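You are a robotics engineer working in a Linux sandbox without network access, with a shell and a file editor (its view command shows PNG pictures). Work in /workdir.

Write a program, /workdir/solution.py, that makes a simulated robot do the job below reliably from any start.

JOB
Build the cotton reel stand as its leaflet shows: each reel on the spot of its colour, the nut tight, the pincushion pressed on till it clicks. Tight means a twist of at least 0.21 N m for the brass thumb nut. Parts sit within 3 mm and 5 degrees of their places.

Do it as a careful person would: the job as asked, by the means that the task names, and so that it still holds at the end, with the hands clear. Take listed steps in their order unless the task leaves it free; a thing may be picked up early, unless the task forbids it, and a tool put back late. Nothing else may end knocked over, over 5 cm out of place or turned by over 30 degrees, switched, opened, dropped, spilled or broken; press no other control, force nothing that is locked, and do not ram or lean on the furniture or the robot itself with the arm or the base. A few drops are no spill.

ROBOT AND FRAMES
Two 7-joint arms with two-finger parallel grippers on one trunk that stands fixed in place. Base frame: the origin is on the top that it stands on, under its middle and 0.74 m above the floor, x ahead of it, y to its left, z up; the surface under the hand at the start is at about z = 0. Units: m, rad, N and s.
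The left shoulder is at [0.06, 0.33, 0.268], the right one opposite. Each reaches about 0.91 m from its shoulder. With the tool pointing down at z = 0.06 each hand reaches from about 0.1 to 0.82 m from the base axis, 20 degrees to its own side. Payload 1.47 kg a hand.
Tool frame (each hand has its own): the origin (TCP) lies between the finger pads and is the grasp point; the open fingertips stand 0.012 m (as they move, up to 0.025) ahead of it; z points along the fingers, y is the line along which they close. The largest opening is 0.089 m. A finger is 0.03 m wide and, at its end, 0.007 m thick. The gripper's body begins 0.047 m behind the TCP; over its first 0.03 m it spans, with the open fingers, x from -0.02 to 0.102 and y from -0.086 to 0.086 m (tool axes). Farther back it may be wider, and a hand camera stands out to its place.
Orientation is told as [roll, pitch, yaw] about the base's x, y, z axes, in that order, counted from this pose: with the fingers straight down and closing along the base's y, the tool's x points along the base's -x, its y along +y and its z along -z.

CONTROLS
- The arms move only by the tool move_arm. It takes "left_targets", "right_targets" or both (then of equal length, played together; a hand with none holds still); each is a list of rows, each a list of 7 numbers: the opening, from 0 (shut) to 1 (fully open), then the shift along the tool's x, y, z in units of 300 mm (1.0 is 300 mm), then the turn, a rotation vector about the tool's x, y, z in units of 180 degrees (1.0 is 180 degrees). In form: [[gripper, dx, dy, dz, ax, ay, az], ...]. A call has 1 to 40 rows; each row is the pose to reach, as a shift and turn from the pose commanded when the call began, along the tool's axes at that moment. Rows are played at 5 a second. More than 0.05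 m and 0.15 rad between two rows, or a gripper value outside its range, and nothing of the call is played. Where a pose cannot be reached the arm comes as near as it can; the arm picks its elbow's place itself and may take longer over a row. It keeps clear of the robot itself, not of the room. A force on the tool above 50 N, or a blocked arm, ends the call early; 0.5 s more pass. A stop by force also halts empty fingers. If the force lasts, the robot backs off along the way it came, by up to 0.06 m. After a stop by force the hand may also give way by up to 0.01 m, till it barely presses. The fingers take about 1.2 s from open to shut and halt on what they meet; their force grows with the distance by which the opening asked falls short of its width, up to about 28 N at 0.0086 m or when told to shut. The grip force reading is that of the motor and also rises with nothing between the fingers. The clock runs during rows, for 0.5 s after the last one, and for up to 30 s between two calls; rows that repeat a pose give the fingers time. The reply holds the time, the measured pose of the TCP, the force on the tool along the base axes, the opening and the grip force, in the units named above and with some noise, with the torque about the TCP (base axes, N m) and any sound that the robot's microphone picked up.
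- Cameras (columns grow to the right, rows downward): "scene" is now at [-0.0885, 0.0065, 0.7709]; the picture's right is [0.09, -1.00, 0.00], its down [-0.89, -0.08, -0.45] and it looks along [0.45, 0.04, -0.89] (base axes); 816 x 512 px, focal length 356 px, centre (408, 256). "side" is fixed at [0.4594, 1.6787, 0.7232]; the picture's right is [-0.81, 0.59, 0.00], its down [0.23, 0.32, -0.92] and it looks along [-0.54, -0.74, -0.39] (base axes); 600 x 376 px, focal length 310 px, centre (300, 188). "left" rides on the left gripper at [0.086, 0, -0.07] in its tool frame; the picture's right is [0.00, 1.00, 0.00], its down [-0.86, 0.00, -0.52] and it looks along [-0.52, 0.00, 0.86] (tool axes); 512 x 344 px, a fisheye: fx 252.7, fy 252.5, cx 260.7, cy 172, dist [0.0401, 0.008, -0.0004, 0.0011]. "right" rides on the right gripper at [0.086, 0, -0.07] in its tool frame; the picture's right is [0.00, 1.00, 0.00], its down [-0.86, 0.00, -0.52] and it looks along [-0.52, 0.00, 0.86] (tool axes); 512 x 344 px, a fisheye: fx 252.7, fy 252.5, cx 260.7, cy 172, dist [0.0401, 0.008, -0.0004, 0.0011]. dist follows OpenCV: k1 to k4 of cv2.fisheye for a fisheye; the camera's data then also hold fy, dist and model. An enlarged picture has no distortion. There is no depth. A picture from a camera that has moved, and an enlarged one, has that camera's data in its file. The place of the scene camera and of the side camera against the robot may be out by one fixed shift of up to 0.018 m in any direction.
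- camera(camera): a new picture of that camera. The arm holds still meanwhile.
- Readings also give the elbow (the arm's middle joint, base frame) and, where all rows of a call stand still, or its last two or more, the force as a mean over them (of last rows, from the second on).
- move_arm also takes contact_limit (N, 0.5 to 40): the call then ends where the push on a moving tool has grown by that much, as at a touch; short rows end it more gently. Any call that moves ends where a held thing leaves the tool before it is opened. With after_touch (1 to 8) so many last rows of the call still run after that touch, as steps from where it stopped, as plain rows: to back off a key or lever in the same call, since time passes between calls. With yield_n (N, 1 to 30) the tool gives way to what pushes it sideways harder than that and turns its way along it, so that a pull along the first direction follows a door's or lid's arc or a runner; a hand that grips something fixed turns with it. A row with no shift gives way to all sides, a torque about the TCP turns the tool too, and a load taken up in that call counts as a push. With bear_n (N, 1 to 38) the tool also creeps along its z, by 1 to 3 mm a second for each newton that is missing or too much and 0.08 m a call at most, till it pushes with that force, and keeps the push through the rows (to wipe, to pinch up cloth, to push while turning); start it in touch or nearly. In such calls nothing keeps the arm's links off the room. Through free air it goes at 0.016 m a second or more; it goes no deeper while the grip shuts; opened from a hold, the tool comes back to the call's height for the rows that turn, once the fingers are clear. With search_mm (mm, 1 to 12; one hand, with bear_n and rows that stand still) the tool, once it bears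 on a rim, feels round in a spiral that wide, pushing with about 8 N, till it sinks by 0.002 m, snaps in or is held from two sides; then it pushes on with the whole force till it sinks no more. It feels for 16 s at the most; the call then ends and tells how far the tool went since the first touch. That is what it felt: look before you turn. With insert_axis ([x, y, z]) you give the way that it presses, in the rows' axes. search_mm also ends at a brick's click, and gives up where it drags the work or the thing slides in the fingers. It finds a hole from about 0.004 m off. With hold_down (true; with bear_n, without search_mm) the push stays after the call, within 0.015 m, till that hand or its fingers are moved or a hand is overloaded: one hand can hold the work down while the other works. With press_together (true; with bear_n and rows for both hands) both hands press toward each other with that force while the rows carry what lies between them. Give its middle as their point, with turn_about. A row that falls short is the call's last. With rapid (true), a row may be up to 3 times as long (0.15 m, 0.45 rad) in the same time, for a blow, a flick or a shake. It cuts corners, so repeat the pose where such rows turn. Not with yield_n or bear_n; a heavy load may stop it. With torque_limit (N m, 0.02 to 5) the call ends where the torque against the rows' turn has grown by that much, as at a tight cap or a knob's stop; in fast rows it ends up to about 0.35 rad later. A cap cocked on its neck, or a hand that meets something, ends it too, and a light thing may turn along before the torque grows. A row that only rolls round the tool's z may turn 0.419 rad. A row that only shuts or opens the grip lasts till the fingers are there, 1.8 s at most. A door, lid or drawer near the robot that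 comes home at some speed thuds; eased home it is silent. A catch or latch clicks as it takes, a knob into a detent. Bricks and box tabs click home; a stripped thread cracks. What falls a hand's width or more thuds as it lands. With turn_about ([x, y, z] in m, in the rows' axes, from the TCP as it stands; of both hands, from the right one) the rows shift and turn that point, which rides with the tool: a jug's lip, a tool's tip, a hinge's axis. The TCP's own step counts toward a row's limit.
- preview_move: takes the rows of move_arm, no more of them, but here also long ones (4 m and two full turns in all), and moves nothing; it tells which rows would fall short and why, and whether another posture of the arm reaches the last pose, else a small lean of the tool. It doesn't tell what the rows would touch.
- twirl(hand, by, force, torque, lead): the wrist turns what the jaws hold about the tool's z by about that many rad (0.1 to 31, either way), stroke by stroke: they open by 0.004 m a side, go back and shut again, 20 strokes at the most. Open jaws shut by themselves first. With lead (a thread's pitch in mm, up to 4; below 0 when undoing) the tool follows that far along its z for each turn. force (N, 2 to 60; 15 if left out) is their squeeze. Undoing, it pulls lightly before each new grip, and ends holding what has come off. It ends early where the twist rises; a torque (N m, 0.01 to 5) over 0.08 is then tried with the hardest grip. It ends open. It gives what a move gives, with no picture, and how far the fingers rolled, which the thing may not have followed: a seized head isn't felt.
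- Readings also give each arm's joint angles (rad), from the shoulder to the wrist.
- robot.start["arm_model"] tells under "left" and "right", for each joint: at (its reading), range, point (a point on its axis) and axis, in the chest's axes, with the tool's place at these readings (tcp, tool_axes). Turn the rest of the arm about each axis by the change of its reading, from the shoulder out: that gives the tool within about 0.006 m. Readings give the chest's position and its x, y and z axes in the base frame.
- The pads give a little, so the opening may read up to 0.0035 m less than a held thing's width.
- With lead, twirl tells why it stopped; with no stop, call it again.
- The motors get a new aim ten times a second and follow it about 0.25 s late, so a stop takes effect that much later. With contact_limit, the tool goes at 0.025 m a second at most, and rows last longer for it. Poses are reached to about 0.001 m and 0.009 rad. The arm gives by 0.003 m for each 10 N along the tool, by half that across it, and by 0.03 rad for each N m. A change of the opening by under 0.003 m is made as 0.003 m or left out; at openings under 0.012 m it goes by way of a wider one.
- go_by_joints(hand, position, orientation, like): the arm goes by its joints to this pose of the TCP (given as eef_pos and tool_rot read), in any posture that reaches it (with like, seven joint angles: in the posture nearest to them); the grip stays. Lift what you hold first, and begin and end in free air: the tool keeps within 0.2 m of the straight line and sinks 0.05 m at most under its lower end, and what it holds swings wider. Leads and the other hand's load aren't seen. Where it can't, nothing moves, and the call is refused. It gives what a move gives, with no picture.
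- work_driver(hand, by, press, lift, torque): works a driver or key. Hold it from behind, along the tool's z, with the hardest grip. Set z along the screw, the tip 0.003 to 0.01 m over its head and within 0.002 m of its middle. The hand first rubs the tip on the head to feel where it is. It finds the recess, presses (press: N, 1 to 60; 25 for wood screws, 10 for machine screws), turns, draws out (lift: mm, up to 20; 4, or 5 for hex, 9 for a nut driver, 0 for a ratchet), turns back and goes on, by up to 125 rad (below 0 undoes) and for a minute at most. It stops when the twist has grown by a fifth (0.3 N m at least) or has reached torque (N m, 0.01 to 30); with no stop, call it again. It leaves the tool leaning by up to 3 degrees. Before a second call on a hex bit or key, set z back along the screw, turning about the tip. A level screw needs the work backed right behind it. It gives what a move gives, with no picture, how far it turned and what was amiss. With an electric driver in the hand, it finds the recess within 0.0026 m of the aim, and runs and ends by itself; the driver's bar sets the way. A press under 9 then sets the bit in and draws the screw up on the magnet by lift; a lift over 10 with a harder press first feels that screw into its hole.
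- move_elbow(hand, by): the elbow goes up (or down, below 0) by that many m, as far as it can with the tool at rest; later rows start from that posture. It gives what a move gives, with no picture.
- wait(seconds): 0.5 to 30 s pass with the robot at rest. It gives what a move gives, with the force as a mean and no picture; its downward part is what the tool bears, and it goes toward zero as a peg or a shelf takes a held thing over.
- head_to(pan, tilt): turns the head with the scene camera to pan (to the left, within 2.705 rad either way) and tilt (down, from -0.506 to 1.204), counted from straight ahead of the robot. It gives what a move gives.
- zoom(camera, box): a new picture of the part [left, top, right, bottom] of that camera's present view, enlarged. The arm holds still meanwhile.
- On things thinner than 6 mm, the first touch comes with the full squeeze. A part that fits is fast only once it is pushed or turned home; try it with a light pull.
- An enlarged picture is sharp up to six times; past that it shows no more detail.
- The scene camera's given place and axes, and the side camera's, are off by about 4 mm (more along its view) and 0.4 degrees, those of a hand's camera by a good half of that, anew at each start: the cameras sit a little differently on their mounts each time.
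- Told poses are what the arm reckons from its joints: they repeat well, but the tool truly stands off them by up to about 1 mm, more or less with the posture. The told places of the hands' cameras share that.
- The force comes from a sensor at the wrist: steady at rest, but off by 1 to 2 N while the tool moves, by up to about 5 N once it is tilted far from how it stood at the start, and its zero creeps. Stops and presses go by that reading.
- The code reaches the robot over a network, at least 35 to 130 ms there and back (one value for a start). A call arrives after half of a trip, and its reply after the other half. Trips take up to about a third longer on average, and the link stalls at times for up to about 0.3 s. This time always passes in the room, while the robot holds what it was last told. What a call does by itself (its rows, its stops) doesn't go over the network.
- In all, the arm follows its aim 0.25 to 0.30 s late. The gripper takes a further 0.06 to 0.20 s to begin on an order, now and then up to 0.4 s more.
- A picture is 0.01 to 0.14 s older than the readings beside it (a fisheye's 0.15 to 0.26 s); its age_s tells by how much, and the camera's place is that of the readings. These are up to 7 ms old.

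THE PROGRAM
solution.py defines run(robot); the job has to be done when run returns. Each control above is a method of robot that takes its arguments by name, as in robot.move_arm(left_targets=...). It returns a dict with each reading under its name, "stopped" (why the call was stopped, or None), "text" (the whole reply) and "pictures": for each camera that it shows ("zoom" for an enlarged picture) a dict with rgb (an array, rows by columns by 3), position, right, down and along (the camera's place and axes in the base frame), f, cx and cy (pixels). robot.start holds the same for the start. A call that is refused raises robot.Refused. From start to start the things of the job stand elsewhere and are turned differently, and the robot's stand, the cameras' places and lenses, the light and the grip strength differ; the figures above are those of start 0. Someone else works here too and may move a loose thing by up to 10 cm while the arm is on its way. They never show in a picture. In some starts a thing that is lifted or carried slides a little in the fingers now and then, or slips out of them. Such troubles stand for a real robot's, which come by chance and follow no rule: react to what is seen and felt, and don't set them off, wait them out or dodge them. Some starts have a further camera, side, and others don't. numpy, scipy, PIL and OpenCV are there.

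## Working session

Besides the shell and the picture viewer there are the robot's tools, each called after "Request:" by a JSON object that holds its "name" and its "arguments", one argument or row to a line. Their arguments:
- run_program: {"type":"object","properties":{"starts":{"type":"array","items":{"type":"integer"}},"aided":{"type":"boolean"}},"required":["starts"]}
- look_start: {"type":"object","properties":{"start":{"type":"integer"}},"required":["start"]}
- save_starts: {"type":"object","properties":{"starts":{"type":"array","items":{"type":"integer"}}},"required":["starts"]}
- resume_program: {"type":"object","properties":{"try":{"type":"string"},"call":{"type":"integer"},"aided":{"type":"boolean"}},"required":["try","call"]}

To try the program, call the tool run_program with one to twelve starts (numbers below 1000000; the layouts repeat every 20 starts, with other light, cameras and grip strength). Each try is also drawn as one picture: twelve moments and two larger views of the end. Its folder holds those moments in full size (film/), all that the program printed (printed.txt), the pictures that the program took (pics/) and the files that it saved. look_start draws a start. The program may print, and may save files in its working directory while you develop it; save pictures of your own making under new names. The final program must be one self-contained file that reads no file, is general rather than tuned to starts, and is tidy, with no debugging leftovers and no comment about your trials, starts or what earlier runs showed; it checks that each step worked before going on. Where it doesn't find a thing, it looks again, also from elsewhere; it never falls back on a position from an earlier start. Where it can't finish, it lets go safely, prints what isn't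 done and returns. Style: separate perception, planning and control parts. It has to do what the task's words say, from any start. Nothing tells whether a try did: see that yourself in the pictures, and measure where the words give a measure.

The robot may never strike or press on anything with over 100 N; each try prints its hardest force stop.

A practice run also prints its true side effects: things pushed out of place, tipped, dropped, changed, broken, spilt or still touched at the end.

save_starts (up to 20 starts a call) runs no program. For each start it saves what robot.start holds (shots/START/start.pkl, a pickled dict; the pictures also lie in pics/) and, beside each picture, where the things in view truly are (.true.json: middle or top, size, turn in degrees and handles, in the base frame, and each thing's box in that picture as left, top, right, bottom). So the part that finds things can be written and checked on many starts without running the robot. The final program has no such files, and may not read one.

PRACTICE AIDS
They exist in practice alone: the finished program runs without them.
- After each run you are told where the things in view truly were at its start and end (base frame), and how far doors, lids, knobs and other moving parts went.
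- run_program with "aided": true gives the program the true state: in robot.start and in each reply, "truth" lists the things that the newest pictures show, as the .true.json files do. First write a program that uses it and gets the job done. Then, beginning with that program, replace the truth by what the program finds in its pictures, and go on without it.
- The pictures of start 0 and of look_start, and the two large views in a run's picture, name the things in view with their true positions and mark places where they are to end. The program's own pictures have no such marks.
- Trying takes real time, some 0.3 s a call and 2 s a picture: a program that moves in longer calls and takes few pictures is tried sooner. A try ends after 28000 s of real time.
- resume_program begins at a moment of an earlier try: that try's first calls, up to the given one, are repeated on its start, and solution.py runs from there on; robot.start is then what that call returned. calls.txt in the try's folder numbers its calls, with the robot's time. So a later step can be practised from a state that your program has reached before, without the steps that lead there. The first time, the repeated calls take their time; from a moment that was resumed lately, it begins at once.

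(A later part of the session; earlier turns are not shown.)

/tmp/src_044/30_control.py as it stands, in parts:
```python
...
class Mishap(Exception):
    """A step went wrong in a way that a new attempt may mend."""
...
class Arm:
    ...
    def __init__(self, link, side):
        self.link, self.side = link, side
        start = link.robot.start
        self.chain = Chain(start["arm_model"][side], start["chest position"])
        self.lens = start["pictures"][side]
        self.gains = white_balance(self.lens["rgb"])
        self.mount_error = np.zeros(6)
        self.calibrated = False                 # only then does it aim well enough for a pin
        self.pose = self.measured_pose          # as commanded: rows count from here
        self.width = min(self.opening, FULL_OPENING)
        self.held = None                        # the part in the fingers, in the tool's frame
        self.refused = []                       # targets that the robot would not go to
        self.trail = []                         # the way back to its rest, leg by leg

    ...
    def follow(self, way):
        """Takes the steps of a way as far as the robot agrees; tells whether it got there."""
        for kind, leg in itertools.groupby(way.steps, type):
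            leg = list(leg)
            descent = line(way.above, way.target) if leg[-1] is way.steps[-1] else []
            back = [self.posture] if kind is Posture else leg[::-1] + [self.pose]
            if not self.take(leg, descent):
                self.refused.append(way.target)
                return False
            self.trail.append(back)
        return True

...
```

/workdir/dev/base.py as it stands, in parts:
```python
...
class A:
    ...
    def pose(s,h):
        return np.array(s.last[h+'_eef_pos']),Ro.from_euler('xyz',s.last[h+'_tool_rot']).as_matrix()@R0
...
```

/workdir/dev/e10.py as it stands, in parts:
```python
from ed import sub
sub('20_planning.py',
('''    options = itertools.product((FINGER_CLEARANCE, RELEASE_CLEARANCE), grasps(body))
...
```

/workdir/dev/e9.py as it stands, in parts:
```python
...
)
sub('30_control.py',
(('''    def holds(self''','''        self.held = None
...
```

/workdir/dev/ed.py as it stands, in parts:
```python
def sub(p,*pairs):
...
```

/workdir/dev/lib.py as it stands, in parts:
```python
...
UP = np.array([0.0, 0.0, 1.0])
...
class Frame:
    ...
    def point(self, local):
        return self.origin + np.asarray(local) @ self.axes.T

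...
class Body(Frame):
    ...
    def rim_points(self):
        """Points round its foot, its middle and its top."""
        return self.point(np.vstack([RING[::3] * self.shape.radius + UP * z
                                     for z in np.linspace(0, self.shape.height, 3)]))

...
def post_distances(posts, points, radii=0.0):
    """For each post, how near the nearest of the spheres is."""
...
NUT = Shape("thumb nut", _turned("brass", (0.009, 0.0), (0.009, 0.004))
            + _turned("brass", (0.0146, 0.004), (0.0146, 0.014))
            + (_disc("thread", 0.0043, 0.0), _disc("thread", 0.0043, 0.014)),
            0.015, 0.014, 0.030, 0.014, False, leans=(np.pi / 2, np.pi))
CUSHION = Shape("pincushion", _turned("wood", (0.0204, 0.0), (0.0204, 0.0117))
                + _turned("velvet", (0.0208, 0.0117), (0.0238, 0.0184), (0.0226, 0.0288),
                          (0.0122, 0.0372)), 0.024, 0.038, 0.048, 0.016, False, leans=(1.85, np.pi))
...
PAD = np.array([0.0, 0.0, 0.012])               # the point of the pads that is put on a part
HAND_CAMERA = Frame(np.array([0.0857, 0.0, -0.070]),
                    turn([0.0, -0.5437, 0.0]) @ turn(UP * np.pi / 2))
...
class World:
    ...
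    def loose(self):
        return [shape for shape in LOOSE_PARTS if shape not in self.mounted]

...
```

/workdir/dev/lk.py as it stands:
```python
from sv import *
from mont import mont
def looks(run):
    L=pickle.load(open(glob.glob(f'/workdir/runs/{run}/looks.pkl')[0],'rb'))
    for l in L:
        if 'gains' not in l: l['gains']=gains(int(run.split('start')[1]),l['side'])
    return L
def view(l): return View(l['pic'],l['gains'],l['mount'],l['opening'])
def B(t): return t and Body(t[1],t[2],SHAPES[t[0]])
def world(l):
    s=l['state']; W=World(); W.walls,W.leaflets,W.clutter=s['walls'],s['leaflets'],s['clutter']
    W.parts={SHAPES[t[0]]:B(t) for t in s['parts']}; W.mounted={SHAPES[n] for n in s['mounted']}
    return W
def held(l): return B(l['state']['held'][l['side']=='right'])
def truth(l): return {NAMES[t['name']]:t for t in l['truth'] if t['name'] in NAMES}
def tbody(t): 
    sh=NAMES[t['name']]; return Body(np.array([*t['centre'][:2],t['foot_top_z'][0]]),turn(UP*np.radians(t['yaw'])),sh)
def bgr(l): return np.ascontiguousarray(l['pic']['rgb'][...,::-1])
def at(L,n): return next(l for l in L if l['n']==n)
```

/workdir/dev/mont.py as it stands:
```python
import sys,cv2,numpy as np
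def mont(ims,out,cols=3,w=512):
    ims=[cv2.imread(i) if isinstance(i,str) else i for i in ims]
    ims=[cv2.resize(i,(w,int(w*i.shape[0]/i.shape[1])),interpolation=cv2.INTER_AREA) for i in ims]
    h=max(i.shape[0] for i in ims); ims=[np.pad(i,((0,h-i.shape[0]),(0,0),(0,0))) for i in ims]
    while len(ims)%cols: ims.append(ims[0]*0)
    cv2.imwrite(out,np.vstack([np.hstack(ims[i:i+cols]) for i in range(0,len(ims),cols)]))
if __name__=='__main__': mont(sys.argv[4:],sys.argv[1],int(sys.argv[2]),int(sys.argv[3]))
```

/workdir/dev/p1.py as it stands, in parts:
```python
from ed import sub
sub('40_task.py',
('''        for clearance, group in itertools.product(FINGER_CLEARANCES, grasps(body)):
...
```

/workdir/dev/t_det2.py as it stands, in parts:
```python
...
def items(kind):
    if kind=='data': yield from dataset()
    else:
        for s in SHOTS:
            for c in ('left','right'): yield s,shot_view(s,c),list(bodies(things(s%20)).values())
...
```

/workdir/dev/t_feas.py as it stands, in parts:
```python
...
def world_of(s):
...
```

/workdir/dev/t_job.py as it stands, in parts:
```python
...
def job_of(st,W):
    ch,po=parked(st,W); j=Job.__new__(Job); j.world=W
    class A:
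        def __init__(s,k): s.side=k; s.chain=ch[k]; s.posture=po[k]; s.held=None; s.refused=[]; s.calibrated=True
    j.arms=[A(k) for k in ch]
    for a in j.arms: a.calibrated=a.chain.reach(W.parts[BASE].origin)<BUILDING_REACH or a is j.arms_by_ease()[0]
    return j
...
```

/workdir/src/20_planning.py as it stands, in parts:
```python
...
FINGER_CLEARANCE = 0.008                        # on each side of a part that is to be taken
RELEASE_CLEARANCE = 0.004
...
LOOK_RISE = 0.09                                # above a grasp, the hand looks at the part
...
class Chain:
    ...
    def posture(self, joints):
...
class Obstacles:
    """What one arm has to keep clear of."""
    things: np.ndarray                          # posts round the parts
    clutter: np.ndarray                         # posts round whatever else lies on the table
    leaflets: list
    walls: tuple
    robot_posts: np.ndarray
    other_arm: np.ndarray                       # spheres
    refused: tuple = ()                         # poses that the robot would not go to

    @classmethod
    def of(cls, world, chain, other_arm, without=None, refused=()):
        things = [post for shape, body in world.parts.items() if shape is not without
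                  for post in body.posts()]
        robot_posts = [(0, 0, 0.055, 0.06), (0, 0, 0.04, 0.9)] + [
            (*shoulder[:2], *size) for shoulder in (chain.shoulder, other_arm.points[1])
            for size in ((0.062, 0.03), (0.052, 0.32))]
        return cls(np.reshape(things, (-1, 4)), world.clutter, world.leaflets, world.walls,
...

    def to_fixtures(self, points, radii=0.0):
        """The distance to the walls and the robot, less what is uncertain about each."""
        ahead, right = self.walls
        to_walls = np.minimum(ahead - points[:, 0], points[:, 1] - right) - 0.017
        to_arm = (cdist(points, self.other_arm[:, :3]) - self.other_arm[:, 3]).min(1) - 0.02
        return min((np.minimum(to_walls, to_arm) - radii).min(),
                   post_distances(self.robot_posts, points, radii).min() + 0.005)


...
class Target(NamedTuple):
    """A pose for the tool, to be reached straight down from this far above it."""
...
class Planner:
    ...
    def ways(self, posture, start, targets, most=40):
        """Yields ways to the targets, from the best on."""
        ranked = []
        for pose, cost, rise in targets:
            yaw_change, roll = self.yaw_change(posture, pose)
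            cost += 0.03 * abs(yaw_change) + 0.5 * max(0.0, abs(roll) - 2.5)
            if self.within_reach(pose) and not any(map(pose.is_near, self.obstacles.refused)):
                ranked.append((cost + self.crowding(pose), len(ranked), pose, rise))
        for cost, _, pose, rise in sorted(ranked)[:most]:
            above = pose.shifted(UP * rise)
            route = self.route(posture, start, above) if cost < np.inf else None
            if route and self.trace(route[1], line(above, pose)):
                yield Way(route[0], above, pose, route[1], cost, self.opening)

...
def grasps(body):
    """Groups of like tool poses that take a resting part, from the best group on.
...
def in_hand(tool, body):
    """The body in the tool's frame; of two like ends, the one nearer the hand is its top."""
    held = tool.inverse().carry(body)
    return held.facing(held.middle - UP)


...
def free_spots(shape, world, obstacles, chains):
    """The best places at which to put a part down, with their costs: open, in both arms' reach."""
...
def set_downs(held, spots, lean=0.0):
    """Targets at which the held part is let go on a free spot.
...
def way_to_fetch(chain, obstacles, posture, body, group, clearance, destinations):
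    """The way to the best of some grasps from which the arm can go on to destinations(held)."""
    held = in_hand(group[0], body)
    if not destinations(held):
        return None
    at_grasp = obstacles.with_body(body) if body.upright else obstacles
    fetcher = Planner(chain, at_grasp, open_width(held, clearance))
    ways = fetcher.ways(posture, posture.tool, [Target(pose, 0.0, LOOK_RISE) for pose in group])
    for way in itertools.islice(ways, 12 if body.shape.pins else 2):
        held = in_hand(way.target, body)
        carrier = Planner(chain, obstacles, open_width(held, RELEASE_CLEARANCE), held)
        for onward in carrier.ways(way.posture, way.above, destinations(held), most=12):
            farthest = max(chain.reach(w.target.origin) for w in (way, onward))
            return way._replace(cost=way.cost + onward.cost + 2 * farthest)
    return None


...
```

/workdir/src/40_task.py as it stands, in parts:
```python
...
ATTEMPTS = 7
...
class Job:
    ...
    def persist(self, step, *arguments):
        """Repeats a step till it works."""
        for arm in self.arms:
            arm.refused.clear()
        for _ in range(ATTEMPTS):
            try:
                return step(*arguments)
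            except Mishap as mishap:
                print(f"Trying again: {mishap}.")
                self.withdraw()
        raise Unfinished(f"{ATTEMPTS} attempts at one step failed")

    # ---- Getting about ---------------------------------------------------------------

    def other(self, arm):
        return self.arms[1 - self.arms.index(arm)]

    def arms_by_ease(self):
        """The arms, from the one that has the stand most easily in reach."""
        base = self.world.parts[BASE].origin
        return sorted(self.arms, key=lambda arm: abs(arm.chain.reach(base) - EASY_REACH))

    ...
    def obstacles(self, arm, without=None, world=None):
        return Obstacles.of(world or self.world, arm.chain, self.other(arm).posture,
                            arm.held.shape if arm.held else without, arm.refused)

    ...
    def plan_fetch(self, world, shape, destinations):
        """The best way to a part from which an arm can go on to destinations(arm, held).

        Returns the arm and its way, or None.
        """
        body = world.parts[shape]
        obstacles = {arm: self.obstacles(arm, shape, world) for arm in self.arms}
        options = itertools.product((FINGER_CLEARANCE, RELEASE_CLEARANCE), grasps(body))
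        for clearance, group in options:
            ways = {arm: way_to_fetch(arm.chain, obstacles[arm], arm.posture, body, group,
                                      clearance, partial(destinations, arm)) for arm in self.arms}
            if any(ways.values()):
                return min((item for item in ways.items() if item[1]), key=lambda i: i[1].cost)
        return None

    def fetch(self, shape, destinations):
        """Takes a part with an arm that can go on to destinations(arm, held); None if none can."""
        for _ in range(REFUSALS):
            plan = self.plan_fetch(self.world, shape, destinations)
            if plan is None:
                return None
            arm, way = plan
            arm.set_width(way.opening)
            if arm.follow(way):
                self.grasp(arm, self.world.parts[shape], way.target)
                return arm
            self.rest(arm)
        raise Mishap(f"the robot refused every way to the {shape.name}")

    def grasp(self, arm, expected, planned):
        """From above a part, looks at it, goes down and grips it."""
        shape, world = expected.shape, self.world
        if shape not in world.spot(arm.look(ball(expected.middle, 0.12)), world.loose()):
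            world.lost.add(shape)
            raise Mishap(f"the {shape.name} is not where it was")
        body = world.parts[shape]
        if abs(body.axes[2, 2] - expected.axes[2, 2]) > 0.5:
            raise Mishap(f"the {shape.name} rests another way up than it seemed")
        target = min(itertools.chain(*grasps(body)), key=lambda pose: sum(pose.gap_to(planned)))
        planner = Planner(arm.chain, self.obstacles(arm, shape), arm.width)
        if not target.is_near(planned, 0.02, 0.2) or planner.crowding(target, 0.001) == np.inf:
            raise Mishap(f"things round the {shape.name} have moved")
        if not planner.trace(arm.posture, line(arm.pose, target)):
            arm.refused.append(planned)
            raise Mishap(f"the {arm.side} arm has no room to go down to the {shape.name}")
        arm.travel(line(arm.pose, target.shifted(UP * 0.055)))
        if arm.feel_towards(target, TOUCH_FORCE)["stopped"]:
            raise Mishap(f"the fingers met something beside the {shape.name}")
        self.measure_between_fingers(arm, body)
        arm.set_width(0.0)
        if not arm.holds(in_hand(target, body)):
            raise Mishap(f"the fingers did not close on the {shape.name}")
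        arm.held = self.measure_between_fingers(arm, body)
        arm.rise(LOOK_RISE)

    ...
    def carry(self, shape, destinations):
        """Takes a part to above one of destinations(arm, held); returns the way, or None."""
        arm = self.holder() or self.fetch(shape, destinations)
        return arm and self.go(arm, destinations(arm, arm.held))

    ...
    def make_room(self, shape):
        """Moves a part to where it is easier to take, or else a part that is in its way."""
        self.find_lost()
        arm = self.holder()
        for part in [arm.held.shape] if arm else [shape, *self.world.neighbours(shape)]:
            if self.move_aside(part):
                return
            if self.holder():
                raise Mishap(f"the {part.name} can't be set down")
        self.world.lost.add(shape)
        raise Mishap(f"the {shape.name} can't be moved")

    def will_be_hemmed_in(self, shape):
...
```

View /tmp/m.png

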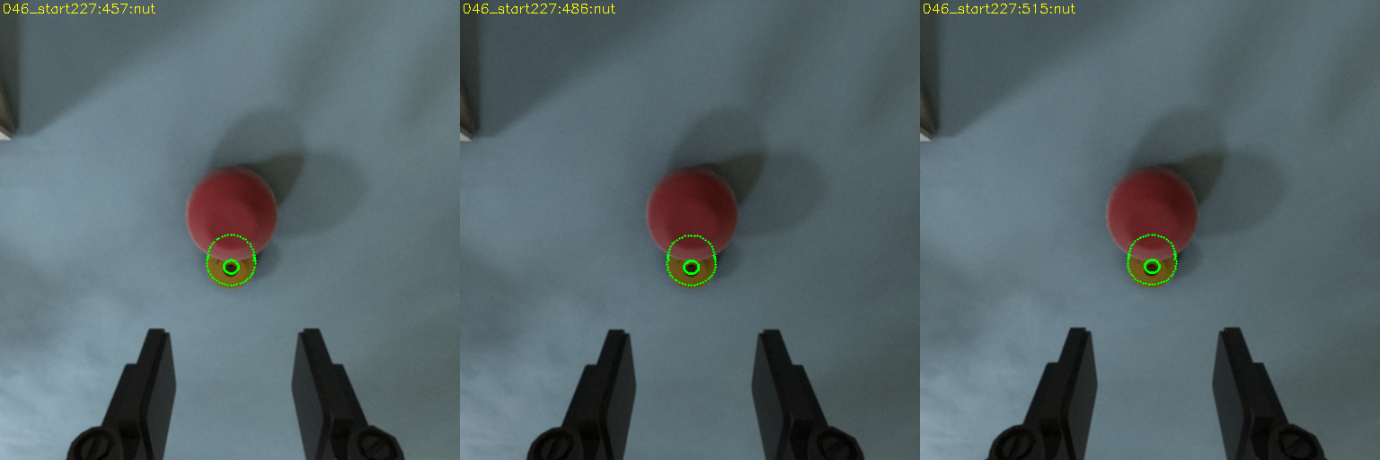

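```bash
cd /workdir; sed -n 1,500p src/10_perception.py
```

```text
# ======================================================================================
# Perception
# ======================================================================================

# Each paint's usual colour; only its chromaticity is used.
PAINTS = {
    "wood": (197, 151, 104), "red": (187, 62, 56), "orange": (218, 112, 51),
    "yellow": (204, 166, 49), "green": (70, 128, 71), "blue": (66, 95, 159),
    "purple": (114, 70, 135), "pink": (210, 132, 140), "white": (204, 194, 175),
    "brass": (130, 93, 23), "velvet": (169, 61, 62),
}
TABLE_PAINT = np.array([118.0, 133.0, 137.0])
SUNLIGHT = np.array([1.07, 1.0, 0.88])          # how a patch of sun tints a colour
SHEEN = np.array([0.62, 1.0, 1.0])              # velvet looks greyer at its outline
DARK_MATERIALS = ("black", "bore")
MATERIALS = ("unknown", "hidden", "steel", "thread", *DARK_MATERIALS, *PAINTS)
UNKNOWN, HIDDEN, STEEL, THREAD = range(4)
MOUNT_SPREADS = np.array([0.0015, 0.0015, 0.0025, 0.003, 0.003, 0.003])


def chromaticity(rgb):
    """Two colour coordinates that do not change with brightness."""
    rgb = np.asarray(rgb, np.float32) + 2
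    opponents = np.float32([[0.707, 0.408], [-0.707, 0.408], [0.0, -0.816]])
    return rgb @ opponents / rgb.sum(-1, keepdims=True)


def paint_likeness(chroma, material):
    """From 0 to 1, how near chromaticities are to that of a paint, in shade or in sun."""
    light = SHEEN if material == "velvet" else SUNLIGHT
    paint, tinted = chromaticity([PAINTS[material], light * PAINTS[material]])
    strength = np.linalg.norm(paint)
    x, y = paint / strength
    scale = np.float32([[x, -y], [y, x]]) / np.float32([0.03 + 0.1 * strength,
                                                        0.02 + 0.02 * strength])
    offset, tint = (chroma - paint) @ scale, (tinted - paint) @ scale
    offset -= np.clip(offset @ tint / (tint @ tint), 0, 1)[..., None] * tint
    return 1 / (1 + ((offset ** 2).sum(-1) / 3) ** 2)


def white_balance(rgb):
    """Gains that take out the tint of the lamps and the camera, told by the shaded table."""
    pixels = cv2.blur(np.float32(rgb), (5, 5))[::4, ::4].reshape(-1, 3)
    gains = np.log(TABLE_PAINT / (pixels[pixels[:, 1] > 45] + 1))
    gains -= gains[:, 1:2]
    gains = gains[np.linalg.norm(gains, axis=1) < 0.36]
    coolest_first = gains[np.argsort(gains[:, 2] - gains[:, 0])]
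    return np.float32(np.exp(np.median(coolest_first[:len(gains) // 5], axis=0)))


@dataclass(frozen=True)
class Camera:
    """A pinhole camera; its axes are the picture's right, its down and the line of sight."""
    position: np.ndarray
    axes: np.ndarray
    focal: float
    centre: np.ndarray
    size: tuple

    def project(self, points):
        local = (points - self.position) @ self.axes
        return local[..., :2] / np.maximum(local[..., 2:], 0.005) * self.focal + self.centre

    def on_level(self, pixel, height):
        """Where a pixel's ray meets the level plane at this height, or None."""
        ray = self.axes @ np.append((np.asarray(pixel) - self.centre) / self.focal, 1.0)
        if ray[2] > -0.2:
            return None
        return self.position + ray * (height - self.position[2]) / ray[2]

    def inside(self, pixels, border=0.0):
        return np.all((pixels >= border) & (pixels <= np.subtract(self.size, 1 + border)), axis=-1)

    def pixel_size(self, point):
        return max((point - self.position) @ self.axes[:, 2], 0.005) / self.focal

    def corrected(self, error):
        """The camera after a shift and a turn, both given in its own axes."""
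        return replace(self, position=self.position + self.axes @ error[:3],
                       axes=self.axes @ turn(error[3:]))

    def window(self, corner, size):
        return replace(self, centre=self.centre - corner, size=tuple(int(s) for s in size))

    def shrunk(self, factor):
        return replace(self, focal=self.focal / factor, centre=(self.centre + 0.5) / factor - 0.5,
                       size=(self.size[0] // factor, self.size[1] // factor))


class View:
    """A picture with its camera. A hand's view also knows where its own fingers are."""

    def __init__(self, picture, gains, mount_error=np.zeros(6), opening=None):
        self.rgb = cv2.GaussianBlur(np.float32(picture["rgb"]) * gains, (0, 0), 0.7)
        axes = np.column_stack([picture["right"], picture["down"], picture["along"]])
        self.told = Camera(np.array(picture["position"], float), turn(rotation_vector(axes)),
                           picture["f"], np.array([picture["cx"], picture["cy"]]) - 0.5,
                           self.rgb.shape[1::-1])
        self.camera = self.told.corrected(mount_error)
        self.opening = opening
        self.tool = Frame(self.told.position, self.told.axes).carry(HAND_CAMERA.inverse())
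        self.log = np.log(self.rgb + 12)
        self.chroma = chromaticity(self.rgb)
        self._likeness = {}

    def likeness(self, material, factor=1):
        """For each pixel, from 0 to 1, how much it looks like the material."""
        if (material, factor) not in self._likeness:
            if factor == 1:
                result = self._compare(material)
            else:
                width, height = self.camera.shrunk(factor).size
                result = cv2.resize(self.likeness(material)[:height * factor, :width * factor],
                                    (width, height), interpolation=cv2.INTER_AREA)
            self._likeness[material, factor] = result.astype(np.float32)
        return self._likeness[material, factor]

    def _compare(self, material):
        if material in DARK_MATERIALS:
            return np.clip((0.72 - self._relative_brightness()) / 0.25, 0, 1)
        table = paint_likeness(chromaticity(TABLE_PAINT), material)
        result = np.clip((paint_likeness(self.chroma, material) - table) / (1 - table), 0, 1)
        if material == "white":
            result *= np.clip((self._relative_brightness() - 0.35) / 0.25, 0, 1)
        return result

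    def _relative_brightness(self):
        """Brightness against the brightest nearby, which shadows change little."""
        brightness = self.rgb.max(-1)
        reach = 2 * int(0.045 * self.camera.focal / (1 if self.opening is not None else 5)) + 1
        smooth = cv2.blur(brightness, (3, 3))
        return brightness / (cv2.dilate(smooth, np.ones((reach, reach), np.uint8)) + 1)

    def finger_corners(self):
        boxes = finger_boxes(self.opening) if self.opening is not None else ()
        return [self.tool.point(list(itertools.product(*zip(*box)))) for box in boxes]


def sample(image, pixels):
    grid = np.asarray(pixels, np.float32).reshape(-1, pixels.shape[-2], 2)
    values = cv2.remap(image, grid, None, cv2.INTER_LINEAR, borderMode=cv2.BORDER_REPLICATE)
    return values.reshape(pixels.shape[:-1] + image.shape[2:])


# ---- Drawing a part as a camera would see it -----------------------------------------

def circle(solid, radius, z):
    return RING * radius + [solid.x, solid.y, z]


def fill_hull(canvas, camera, points, value):
    pixels = np.clip(camera.project(points), -4000, 4000)
    cv2.fillConvexPoly(canvas, cv2.convexHull(np.int32(np.round(pixels * 16))), value, shift=4)


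def draw(canvas, camera, body, material=None):
    """Paints the body's materials, or all of it in one material, from far to near."""
    body = body.facing(camera.position)
    eye = (camera.position - body.origin) @ body.axes[:, 2]
    facing = [s for s in body.shape.solids if s.z0 < s.z1 or (eye > s.z1 if s.z1 else eye < 0)]
    for solid in sorted(facing, key=lambda s: -abs((s.z0 + s.z1) / 2 - eye)):
        rims = np.vstack([circle(solid, solid.r0, solid.z0), circle(solid, solid.r1, solid.z1)])
        fill_hull(canvas, camera, body.point(rims), MATERIALS.index(material or solid.material))


def render(camera, body, in_front=(), fingers=()):
    """The material that each pixel should show."""
    canvas = np.zeros(camera.size[::-1], np.uint8)
    draw(canvas, camera, body)
    for other in in_front:
        draw(canvas, camera, other, "hidden")
    for corners in fingers:
        fill_hull(canvas, camera, corners, HIDDEN)
    return canvas


def visible_share(view, body):
    """The share of a body that is neither beyond the picture's edge nor behind a finger."""
    pixels = view.camera.project(body.rim_points())
    hidden = np.float32(render(view.camera, body, fingers=view.finger_corners()) == HIDDEN)
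    return np.mean(view.camera.inside(pixels) & (sample(hidden, pixels) < 0.5))


def frame_round(camera, body, border):
    """Corner and size of the box of pixels that holds the body."""
    rims = [circle(s, r, z)[::4] for s in body.shape.solids if s.material != "steel"
            for r, z in ((s.r0, s.z0), (s.r1, s.z1))]
    pixels = np.clip(camera.project(body.point(np.vstack(rims))), -1500, 2500)
    corner = np.floor(pixels.min(0) - border).astype(int)
    return corner, np.ceil(pixels.max(0) + border).astype(int) - corner


def cut(image, corner, size, outside=0.0):
    """A box of the image, filled up where it lies outside."""
    result = np.full((size[1], size[0]), outside, image.dtype)
    low, high = np.maximum(corner, 0), np.minimum(corner + size, image.shape[1::-1])
    if np.all(high > low):
        a, b = low - corner, high - corner
        result[a[1]:b[1], a[0]:b[0]] = image[low[1]:high[1], low[0]:high[0]]
    return result


# ---- Finding a part by its colours ---------------------------------------------------

class Sighting(NamedTuple):
    body: Body
    score: float


def resemblance(view, body, factor=1, reach=0, in_front=(), alone=True):
    """How well the picture shows the body, from 0 to 1, at each shift of up to reach pixels.

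    Every material has to be where the body has it and, for a body that stands alone, not in
    the band round it.
    """
    camera = view.camera.shrunk(factor)
    band = max(2, round(0.3 * min(body.shape.radius, 0.03) / camera.pixel_size(body.middle)))
    corner, size = frame_round(camera, body, band + 1)
    nothing = np.zeros((2 * reach + 1, 2 * reach + 1), np.float32)
    if size.max() > 1200:
        return nothing
    labels = render(camera.window(corner, size), body, in_front,
                    view.finger_corners() if reach == 0 else ())

    def mean_over(mask, material):
        mask = np.float32(mask / mask.sum())
        patch = cut(view.likeness(material, factor), corner - reach, size + 2 * reach)
        if reach == 0:
            return (patch * mask).sum(keepdims=True)
        return cv2.matchTemplate(patch, mask, cv2.TM_CCORR)

    depths = {MATERIALS[m]: cv2.distanceTransform(np.uint8(labels == m), cv2.DIST_L2, 3).clip(0, 4)
              for m in np.unique(labels) if m > THREAD and (labels == m).sum() >= 6}
    if not depths:
        return nothing
    terms = [mean_over(depth ** 2, material) for material, depth in depths.items()]
    weights = [(0.4 if material == "bore" else 1.0) * min(1.0, depth[depth > 0].mean() / 2.5) ** 2
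               for material, depth in depths.items()]
    weights = list(np.divide(weights, max(weights)))
    own = ((labels > HIDDEN) & (labels != STEEL)).astype(np.uint8)
    grown = [cv2.dilate(own, cv2.getStructuringElement(cv2.MORPH_ELLIPSE, (2 * k + 1,) * 2))
             for k in (1, band + 1)]
    around = (grown[1] > grown[0]) & (labels == UNKNOWN)
    if alone and around.any():
        vivid = [material for material in depths if material not in ("white", *DARK_MATERIALS)]
        if body.shape.pins:
            vivid = ["wood"]
        spill = sum(mean_over(around, material) for material in vivid
                    if material != "wood" or body.bottom < BASE_TOP / 2)
        terms.append(1 - 1.5 * spill)
        weights.append(1.5)
    logs = [w * np.log(np.clip(t, 0.02, 1)) for w, t in zip(weights, terms)]
    return np.exp(sum(logs) / sum(weights))


def best_match(view, poses, pixel, factor, reach):
    """The score and the place of the pose that the picture shows best within reach of a pixel."""
    camera, best = view.camera.shrunk(factor), Sighting(None, 0.0)
    for pose in poses:
        anchor = camera.on_level(pixel, pose.middle[2])
        if anchor is None or not (-0.15 < anchor[0] < 0.9 and abs(anchor[1]) < 1.0):
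            break
        scores = resemblance(view, pose.shifted(anchor - pose.middle), factor, reach)
        _, score, _, peak = cv2.minMaxLoc(scores)
        middle = camera.on_level(np.add(pixel, peak) - reach, pose.middle[2])
        if score > best.score and middle is not None:
            best = Sighting(pose.shifted(middle - pose.middle), score)
    return best


def candidates(view, poses, count=4):
    """The likeliest places of a part. poses lists the ways in which it may rest."""
    shape = poses[0].shape
    ahead = view.camera.on_level(np.divide(view.camera.size, 2), 0.0)
    pixel = view.camera.pixel_size(ahead) if ahead is not None else 0.001
    factor = max(1, round(max(shape.radius / 16, 0.0011) / pixel))
    camera, reach = view.camera.shrunk(factor), 24
    materials = {solid.material for solid in shape.solids} & {*PAINTS, "black"}
    if shape is CUSHION:
        materials.remove("wood")                # it is hidden from above
    paints = [view.likeness(material, factor) > 0.5 for material in materials]
    found = []
    for cell in itertools.product(*(range(reach, s + reach, 2 * reach) for s in camera.size)):
        near = np.s_[max(cell[1] - 2 * reach, 0):cell[1] + 2 * reach,
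                     max(cell[0] - 2 * reach, 0):cell[0] + 2 * reach]
        if sum(np.count_nonzero(paint[near]) < 6 for paint in paints) <= len(paints) // 3:
            found.append(best_match(view, poses, cell, factor, reach))
    best = []
    for body, score in sorted(found, key=lambda sighting: -sighting.score):
        if score > 0.3 and len(best) < count and all(
                np.linalg.norm(body.middle - other.middle) > shape.radius for other in best):
            centred = best_match(view, poses, camera.project(body.middle), factor, reach // 3)
            best.append(centred.body or body)
    return best


# ---- Measuring a part by its edges ---------------------------------------------------

class Edges(NamedTuple):
    """Points on a part's rims, with where the picture shows each of them."""
    local: np.ndarray
    pixels: np.ndarray
    normals: np.ndarray
    weights: np.ndarray

    def misses(self, camera, body):
        return ((camera.project(body.point(self.local)) - self.pixels) * self.normals).sum(1)


def side_lines(solid, eye):
    """Points on the two lines in which an eye, given in the part's frame, sees its sides."""
    bearing = np.arctan2(eye[1], eye[0])
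    aside = np.arccos(min(solid.r0 / (np.hypot(*eye[:2]) + 1e-9), 1.0))
    return [solid.r0 * heading(bearing + way * aside) + UP * z
            for way in (-1, 1) for z in np.arange(solid.z0 + 0.002, solid.z1 - 0.001, 0.002)]


def visible_rims(view, body, in_front):
    """The rim points at which the material changes: place, pixel, normal and both materials.

    The base's own rim is rounded and is left out. The sides of a lying part count as rims.
    """
    solids = [s for s in body.shape.solids if s.material != "steel" and s.r0 < BASE.radius]
    rims = {(s.x, s.y, r, z): circle(s, r, z) for s in solids
            for r, z in ((s.r0, s.z0), (s.r1, s.z1))
            if not any(lid.z0 == z < lid.z1 and lid.r0 > r and s.z0 < z for lid in solids)}
    sides = [point for s in solids if s.r0 == s.r1 and not body.upright
             for point in side_lines(s, body.inverse().point(view.camera.position))]
    local = np.vstack([*rims.values(), *sides])
    tangents = np.vstack([np.cross(UP, RING)] * len(rims) + [UP] * len(sides))
    camera = view.camera
    pixels = camera.project(body.point(local))
    normals = (camera.project(body.point(local + 1e-4 * tangents)) - pixels)[:, ::-1] * [1, -1]
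    normals /= np.linalg.norm(normals, axis=1, keepdims=True) + 1e-12
    labels = render(camera, body, in_front, view.finger_corners())
    at = np.round([pixels - 1.6 * normals, pixels + 1.6 * normals]).astype(int)
    at = np.clip(at, 0, np.subtract(camera.size, 1))
    before, after = both = labels[at[..., 1], at[..., 0]]
    keep = (before != after) & camera.inside(pixels, 4) & ~np.isin(both, (HIDDEN, STEEL)).any(0)
    return local[keep], pixels[keep], normals[keep], before[keep], after[keep]


def measure_edges(view, body, reach, in_front=()):
    """Looks up to reach metres across each rim for a step between the expected materials."""
    local, pixels, normals, before, after = visible_rims(view, body, in_front)
    if len(local) < 12:
        return None
    span = int(np.clip(reach / view.camera.pixel_size(body.middle), 2, 60))
    offsets = np.arange(-span - 2.5, span + 2.6, 0.5)
    lines = pixels[:, None] + offsets[:, None] * normals[:, None]
    colours = sample(view.log, lines)
    step = colours[:, 6:-4] - colours[:, 4:-6]
    contrast = np.linalg.norm(step - 0.6 * step.mean(2, keepdims=True), axis=2)
    strength = np.sqrt(contrast)
    for materials, shifted in ((before, lines[:, :-10]), (after, lines[:, 10:])):
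        for material in np.unique(materials[materials > THREAD]):
            rows = materials == material
            strength[rows] *= 0.2 + 0.8 * sample(view.likeness(MATERIALS[material]), shifted[rows])
    peaks = (contrast[:, 1:-1] >= contrast[:, :-2]) & (contrast[:, 1:-1] >= contrast[:, 2:])
    strength = strength[:, 1:-1] * peaks
    rows, best = np.arange(len(local)), strength.argmax(1)
    a, b, c = (contrast[rows, best + k] for k in range(3))
    offset = offsets[best + 6] + 0.25 * np.clip((a - c) / np.minimum(a - 2 * b + c, -1e-6), -1, 1)
    weights = np.clip((strength[rows, best] - 0.08) / 0.15, 0, 1)
    return Edges(local, pixels + offset[:, None] * normals, normals, weights)


def nearest_last(view, bodies):
    """The bodies in the order in which they cover one another."""
    return sorted(bodies, key=lambda body: (round(body.origin[2], 3),
                                            -np.linalg.norm(body.origin - view.camera.position)))


def measure_together(view, body, riders, reach, in_front):
    """The edges of a body and of the parts that stand on it, which are given in its frame."""
    bodies = [body] + nearest_last(view, map(body.carry, riders))
    found = []
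    for k, part in enumerate(b.facing(view.camera.position) for b in bodies):
        edges = measure_edges(view, part, reach, [*bodies[k + 1:], *in_front])
        if edges is not None:
            found.append(edges._replace(local=body.inverse().point(part.point(edges.local))))
    return Edges(*map(np.concatenate, zip(*found))) if found else None


class Fit(NamedTuple):
    body: Body
    support: float                              # the share of its rims that the picture shows
    edges: Edges = None


def edge_support(view, body, edges):
    tolerance = max(1.2, 0.0005 / view.camera.pixel_size(body.middle))
    return float(np.mean(edges.weights * (abs(edges.misses(view.camera, body)) < tolerance)))


def fit_edges(view, place, spreads, reaches, in_front=(), riders=()):
    """Fits place(values) -> body to the picture; spreads are the values' likely sizes."""
    spreads = np.asarray(spreads, float)
    values = np.zeros(len(spreads))
    for reach in reaches:
        body = place(values * spreads)
        edges = measure_together(view, body, riders, reach, in_front)
        if edges is None:
            return Fit(body, 0.0)

        def residuals(v):
            return np.append(edges.weights * edges.misses(view.camera, place(v * spreads)), v)

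        scale = max(0.5, 0.2 * reach / view.camera.pixel_size(body.middle))
        values = least_squares(residuals, values, loss="cauchy", f_scale=scale, max_nfev=15).x
    body = place(values * spreads)
    return Fit(body, edge_support(view, body, edges), edges)


def fit_resting(view, body, in_front=(), riders=(), reach=0.004, loose_height=False):
    """Measures a part that rests at a known height: its x, y and turn about the vertical."""
    def place(values):
        shift = [values[0], values[1], values[3] if loose_height else 0.0]
        return body.turned(turn(UP * values[2]), body.middle).shifted(shift)

    turnable = bool(body.shape.pins) or abs(body.axes[2, 2]) < 0.95
    spreads = [0.02, 0.02, 0.5 if turnable else 0.0] + [0.005] * loose_height
    reaches = [reach] + [r for r in (0.006, 0.0024, 0.0012, 0.0008) if r < reach]
    return fit_edges(view, place, spreads, reaches, in_front, riders)


def fit_on_pin(view, body, in_front):
    """Measures a part on its pin, on which it may stand higher or lower than expected."""
    def place(values):
        return body.turned(turn(UP * values[3]), body.origin).shifted(values[:3])

    spreads = [0.0003, 0.0003, 0.01, 0.3 * bool(body.shape.pins)]
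    return fit_edges(view, place, spreads, (0.004, 0.0025, 0.0012, 0.0008), in_front)


def fit_any_twist(fit, body):
    """The best of fit(body); the tier is tried turned further and further till it fits well."""
    best = fit(body)
    for twist in np.outer(np.arange(0.15, np.pi, 0.15), (1, -1)).flat:
        if body.shape is not TIER or best.support > 0.6:
            break
        best = max(best, fit(body.turned(turn(UP * twist), body.origin)), key=lambda f: f.support)
    return best


def calibrate(views, fits):
    """The error of a hand camera's mount, from fits of the base in views from several sides.

    Returns the error, the base's place, and the largest mean miss in any view, in metres.
    """
    first = fits[0].body.at_height(0.0)

    def place(values):
        return first.turned(turn(UP * values[8]), first.origin).shifted([*values[6:8], 0.0])

    def misses(values):
        base = place(values)
        return [fit.edges.weights * fit.edges.misses(view.told.corrected(values[:6]), base)
                * view.camera.pixel_size(base.origin) for view, fit in zip(views, fits)]

    def residuals(values):
        return np.concatenate([*misses(values), 0.001 * values[:6] / MOUNT_SPREADS]) / 0.0003

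    values = least_squares(residuals, np.zeros(9), loss="soft_l1", x_scale=0.003).x
    return values[:6], place(values), max(abs(m).mean() for m in misses(values))


def fit_held(view, held):
    """Measures a part that may have slid in the fingers; the fit is in the robot's frame."""
    def placer(start):
        def place(values):
            twist = turn([0.0, values[3], 0.0]) @ turn(start.axes[:, 2] * values[4])
            return view.tool.carry(start.turned(twist, PAD).shifted(values[:3]))
        return place

    spreads = [0.003, 0.001, 0.003, 0.05, 0.1 * bool(held.shape.pins)]
    down, best = -view.tool.axes[2], Fit(view.tool.carry(held), 0.0)
    for slide in np.arange(0.0, 0.031, 0.005):
        fit = fit_edges(view, placer(held.shifted(down * slide)), spreads,
                        (0.003, 0.002, 0.0012, 0.0008))
        best = max(best, fit, key=lambda f: f.support)
        if best.support > 0.85:
            break
    return best


def resting_poses(shape, level=0.0, lean=0.0):
    """The part on a level, with its axis leaning so far, turned in each way that shows."""
    body = Body(np.zeros(3), turn([0.0, lean, 0.0]), shape).resting_on(level)
    turns = 1 if lean % np.pi == 0 and not shape.pins else 12 if shape.reversible else 24
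    return [body.turned(turn(UP * k * np.pi / 12), body.middle) for k in range(turns)]


def judge(view, fit, in_front=(), alone=True):
    """A score from 0 to 1 for a fit, by its colours and its edges."""
    colours = float(resemblance(view, fit.body, in_front=in_front, alone=alone)[0, 0])
    return Sighting(fit.body, colours ** 0.7 * fit.support ** 0.3)


def sightings(view, poses):
```

```bash
cd /workdir/dev; cat > t_hid.py <<'E'
from lk import *
def hidden_share(posts, eye, body):
    rays = np.linspace(body.rim_points()[::3], eye, 40, axis=1)
    return np.mean([post_distances(posts, ray).min() < 0 for ray in rays])
tot=0; H=[]
for f in sorted(glob.glob('/workdir/runs/0[234][0-9]_start*/looks.pkl')):
    run=f.split('/')[-2]
    if int(run[:3])<28: continue
    L=pickle.load(open(f,'rb'))
    for a,b,c in zip(L,L[1:],L[2:]):
        if a['tag']=='grasp' and b['tag'].startswith('measure') and 'joints' in a['state']:
            W=world(b); ea,eb=(np.array(x['pic']['position']) for x in (a,b)); tool=view(b).tool
            sh=min([s for s in W.loose() if s in W.parts],key=lambda s:np.linalg.norm(W.parts[s].middle-tool.point(PAD)))
            posts=np.array([p for s,x in W.parts.items() if s is not sh for p in x.posts()])
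            ha,hb=hidden_share(posts,ea,W.parts[sh]),hidden_share(posts,eb,W.parts[sh]); H.append(hb)
            if hb>0.3: print(run,a['n'],sh.name[:9],round(ha,2),round(hb,2),c['tag'][:7],end=' | ')
H=np.array(H); print(); print(len(H),[(t,int((H>t).sum())) for t in (0,.1,.2,.3,.5,.7)])
l=at(looks('046_start227'),457); W=world(l); posts=np.array([p for s,x in W.parts.items() if s is not NUT for p in x.posts()]); e=np.array(l['pic']['position'])
print(hidden_share(posts,e,W.parts[NUT]),hidden_share(posts,e-UP*.09,W.parts[NUT]))
E
timeout 560 python3 t_hid.py
```

```text
028_start11 184 column 0.0 0.88 measure | 035_start17 140 thumb nut 0.25 0.44 measure | 040_start215 219 yellow re 0.25 0.31 measure | 045_start232 166 yellow re 0.12 0.31 measure | 
716 [(0, 10), (0.1, 9), (0.2, 4), (0.3, 4), (0.5, 1), (0.7, 1)]
0.4375 1.0
```

```bash
cd /workdir/dev; cat > /tmp/e2.py <<'E'
import sys; sys.path.insert(0,'/workdir/dev')
from ed import sub
sub('20_planning.py',
 ('''    refused: tuple = ()                         # poses that the robot would not go to
''','''    refused: tuple = ()                         # tests for poses that have proved no good
'''),
 ('''    def to_fixtures(self, points, radii=0.0):''','''    def hidden_share(self, body, tool):
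        """The share of a body that other parts hide from the camera of a hand."""
        rays = np.linspace(body.rim_points()[::3], tool.carry(HAND_CAMERA).origin, 30, axis=1)
        return np.mean([post_distances(self.things, ray).min() < 0 for ray in rays])

    def to_fixtures(self, points, radii=0.0):'''),
 ('''not any(map(pose.is_near, self.obstacles.refused)):''','''not any(test(pose) for test in self.obstacles.refused):'''),
 ('''    ways = fetcher.ways(posture, posture.tool, [Target(pose, 0.0, LOOK_RISE) for pose in group])
    for way in itertools.islice(ways, 12 if body.shape.pins else 2):''',
  '''    targets = [Target(pose, 5 * obstacles.hidden_share(body, pose), LOOK_RISE) for pose in group]
    ways = fetcher.ways(posture, posture.tool, targets)
    for way in itertools.islice(ways, 12 if body.shape.pins else 2):'''))
sub('30_control.py',
 ('''        self.refused = []                       # targets that the robot would not go to
''','''        self.refused = []                       # tests for targets that have proved no good
'''),
 ('self.refused.append(way.target)','self.refused.append(way.target.is_near)'))
sub('40_task.py',
 ('''        for arm in self.arms:
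            arm.refused.clear()
        for _ in range(ATTEMPTS):''','''        self.forget_refusals()
        for _ in range(ATTEMPTS):'''),
 ('''    # ---- Getting about ----''','''    def forget_refusals(self):
        for arm in self.arms:
            arm.refused.clear()

    # ---- Getting about ----'''),
 ('''        """Takes a part with an arm that can go on to destinations(arm, held); None if none can."""
''','''        """Takes a part with an arm that can go on to destinations(arm, held); None if none can.

        After a grasp that fails, the next one comes from another side.
        """
'''),
 ('''                self.grasp(arm, self.world.parts[shape], way.target)
                return arm
''','''                arm.refused.append(partial(way.target.is_near, distance=0.03, angle=0.9))
                self.grasp(arm, self.world.parts[shape], way.target)
                arm.refused.pop()
                return arm
'''),
 ('''            arm.refused.append(planned)
''',''),
 ('''        self.world.lost.add(shape)
        raise Mishap(f"the {shape.name} can't be moved")''','''        self.world.lost.add(shape)
        self.forget_refusals()
        raise Mishap(f"the {shape.name} can't be moved")'''))
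E
python3 /tmp/e2.py; cd ..; ./build.sh dev/log.py; cd dev; export OMP_NUM_THREADS=1 OPENBLAS_NUM_THREADS=1
cat > t_227d.py <<'E'
from t_job import *
import lk
L=lk.looks('046_start227'); l=lk.at(L,457); W=lk.world(l)
st,W0=world_of(7); j=job_of(st,W)
print(W.parts[NUT].axes[2,2], W.parts[CUSHION].origin)
spots=free_spots(NUT,W,j.obstacles(j.arms_by_ease()[0]),[a.chain for a in j.arms])
for lean in (0.0,*NUT.leans):
  j.forget_refusals()
  for k in range(4):
    t0=time.time(); p=j.plan_fetch(W,NUT,lambda _,held:set_downs(held,spots,lean))
    if not p: print(lean,'none',round(time.time()-t0)); break
    arm,way=p; print(round(lean,2),arm.side,round(-np.arcsin(way.target.axes[2,0]),2),round(np.degrees(way.target.yaw)),round(way.cost,2),j.obstacles(arm,NUT).hidden_share(W.parts[NUT],way.target),round(time.time()-t0),flush=True)
    arm.refused.append(partial(way.target.is_near, distance=0.03, angle=0.9))
E
timeout 500 python3 t_227d.py
```

```text
2547 solution.py
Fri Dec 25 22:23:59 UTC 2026
-1.0 [ 0.4492 -0.2959 -0.    ]
0.0 none 3
1.5707963267948966 none 3
3.14 right -0.0 180 6.51 1.0 1
3.14 right -0.0 -15 2.45 0.1875 1
3.141592653589793 none 1
```

```bash
cd /workdir/dev; cat > /tmp/e3.py <<'E'
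import sys; sys.path.insert(0,'/workdir/dev')
from ed import sub
sub('20_planning.py',
 ('''    def hidden_share(self, body, tool):
        """The share of a body that other parts hide from the camera of a hand."""
        rays = np.linspace(body.rim_points()[::3], tool.carry(HAND_CAMERA).origin, 30, axis=1)
        return np.mean([post_distances(self.things, ray).min() < 0 for ray in rays])
''','''    def hide(self, body, tool):
        """Whether other parts hide much of a body from the camera of a hand."""
        rays = np.linspace(body.rim_points()[::3], tool.carry(HAND_CAMERA).origin, 30, axis=1)
        return np.mean([post_distances(self.things, ray).min() < 0 for ray in rays]) > 0.4
'''),
 ('''    targets = [Target(pose, 5 * obstacles.hidden_share(body, pose), LOOK_RISE) for pose in group]
    ways = fetcher.ways(posture, posture.tool, targets)
''','''    ways = fetcher.ways(posture, posture.tool, [Target(pose, 0.0, LOOK_RISE) for pose in group])
'''),
 ('''    held = in_hand(group[0], body)
    if not destinations(held):
        return None
''','''    held = group and in_hand(group[0], body)
    if not (held and destinations(held)):
        return None
'''))
sub('40_task.py',
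 ('''        Returns the arm and its way, or None.
''','''        Returns the arm and its way, or None. Grasps that its camera can't watch come last.
'''),
 ('''        options = itertools.product((FINGER_CLEARANCE, RELEASE_CLEARANCE), grasps(body))
        for clearance, group in options:
''','''        clearances, others = (FINGER_CLEARANCE, RELEASE_CLEARANCE), obstacles[self.arms[0]]
        for blind, clearance, poses in itertools.product((False, True), clearances, grasps(body)):
            group = [pose for pose in poses if others.hide(body, pose) == blind]
'''))
E
python3 /tmp/e3.py; cd ..; ./build.sh dev/log.py; cd dev; export OMP_NUM_THREADS=1 OPENBLAS_NUM_THREADS=1
sed -i 's/hidden_share/hide/' t_227d.py; timeout 500 python3 t_227d.py; cat drop.py | head -60
```

```text
2547 solution.py
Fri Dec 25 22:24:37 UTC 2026
-1.0 [ 0.4492 -0.2959 -0.    ]
0.0 none 3
1.5707963267948966 none 3
3.14 right -0.0 -15 1.51 False 1
3.14 right -0.0 180 1.51 True 2
3.141592653589793 none 2


# ---- development only: let parts fall on purpose, to practise picking them up again
_D = dict(done=set(), skip=set())
ATTEMPTS = 4
_follow = Arm.follow
def _follow_drop(arm, way):
    rng = _D.setdefault('rng', np.random.default_rng(int(abs(arm.link.robot.start['left_eef_pos'][0] * 1e4)) + 1))
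    sh = arm.held and arm.held.shape
    if sh and sh not in _D['done'] and sys._getframe(2).f_code.co_name == 'carry':
        _D['done'].add(sh)
        leg = list(itertools.takewhile(lambda s: type(s) is not Posture, way.steps))[:36]
        if len(leg) > 2 and rng.uniform() < {TIER: 0.4, COLUMN: 0.6}.get(sh, 1.0) and arm.can_follow(leg):
            k = int(rng.integers(1, len(leg)))
            poses = (leg + leg[-1:] * 4)[:k + 4]
            rows = arm._rows(poses)
            for r in list(rows.values())[0][max(k - 2, 0):]: r[0] = min(1.0, (arm.opening + 0.008) / FULL_OPENING)
            arm.link.call('move_arm', **rows); arm.pose = poses[-1]
            _note('== DROP', sh.name, 'at', leg[k].carry(arm.held).origin, 'dbase', np.linalg.norm((leg[k].origin - _L['job'].world.parts[BASE].origin)[:2]))
            arm.set_width(0.0)
            raise Mishap('dropped on purpose')
    return _follow(arm, way)
Arm.follow = _follow_drop
World.loose = lambda w: [s for s in LOOSE_PARTS if s not in w.mounted and s not in _D['skip']]
_persist = Job.persist
def _persist_skip(job, step, *a):
    try:
        return _persist(job, step, *a)
    except Unfinished as e:
        if not (a and a[0] in SPOT_COLOUR): raise
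        _note('== SKIP', a[0].name, e); _D['skip'].add(a[0]); job.world.lost.clear(); job.let_go_safely(); _persist(job, job.rest_both)
Job.persist = _persist_skip
_sp = search_points
def search_points(w, near): return _sp(w, near)[:4]
def _after_survey(pic, job):
    if job.world.lost:
        tr = {NAMES_(t['name']): t for t in _L['truth'] or []}
        _LOG.append(dict(n=_L['n'], tag='survey', side='scene', pic=dict(pic, position=np.add(pic['position'], job.head.shift)), gains=job.head.gains, mount=np.zeros(6), opening=None, truth=_L['truth'], state=_state(job), lost=[s.name for s in job.world.lost]))
NAMES_ = lambda n: n
_wrap(Job, 'survey', _after_survey)
def _after_spot(r, w, view, shapes):
    for s in w.fallen & r - w.mounted:
        b = w.parts[s]; key = s.name.replace(' reel', '').split()[-1]
        t = next((t for t in _L['truth'] or [] if key in t['name'] and 'peg' not in t['name']), None)
        _note('    seen', s.name, _mm(b.middle), 'lean', round(np.degrees(np.arccos(b.axes[2, 2]))), 'true', t and (_mm(t['centre']), t['tilt']))
_wrap(World, 'spot', _after_spot)
_tt = World.tier_twist
World.tier_twist = lambda w: _tt(w) + _D.get('twist', 0.0)
def _twist_first(job, shape):
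    if shape is NUT and 'tw' not in _D:
        _D['tw'] = 1; _D['twist'] = 0.15; _note('== TWIST', _tt(job.world))
        try: job.persist(job.square_tier)
        except Unfinished: pass
        _D['twist'] = 0.0; _note('== TWISTED', _tt(job.world))
_wrap(Job, 'mount', before=_twist_first)
_wrap(Job, 'square_tier', lambda r, j: _note('== squared', _tt(j.world)))
```

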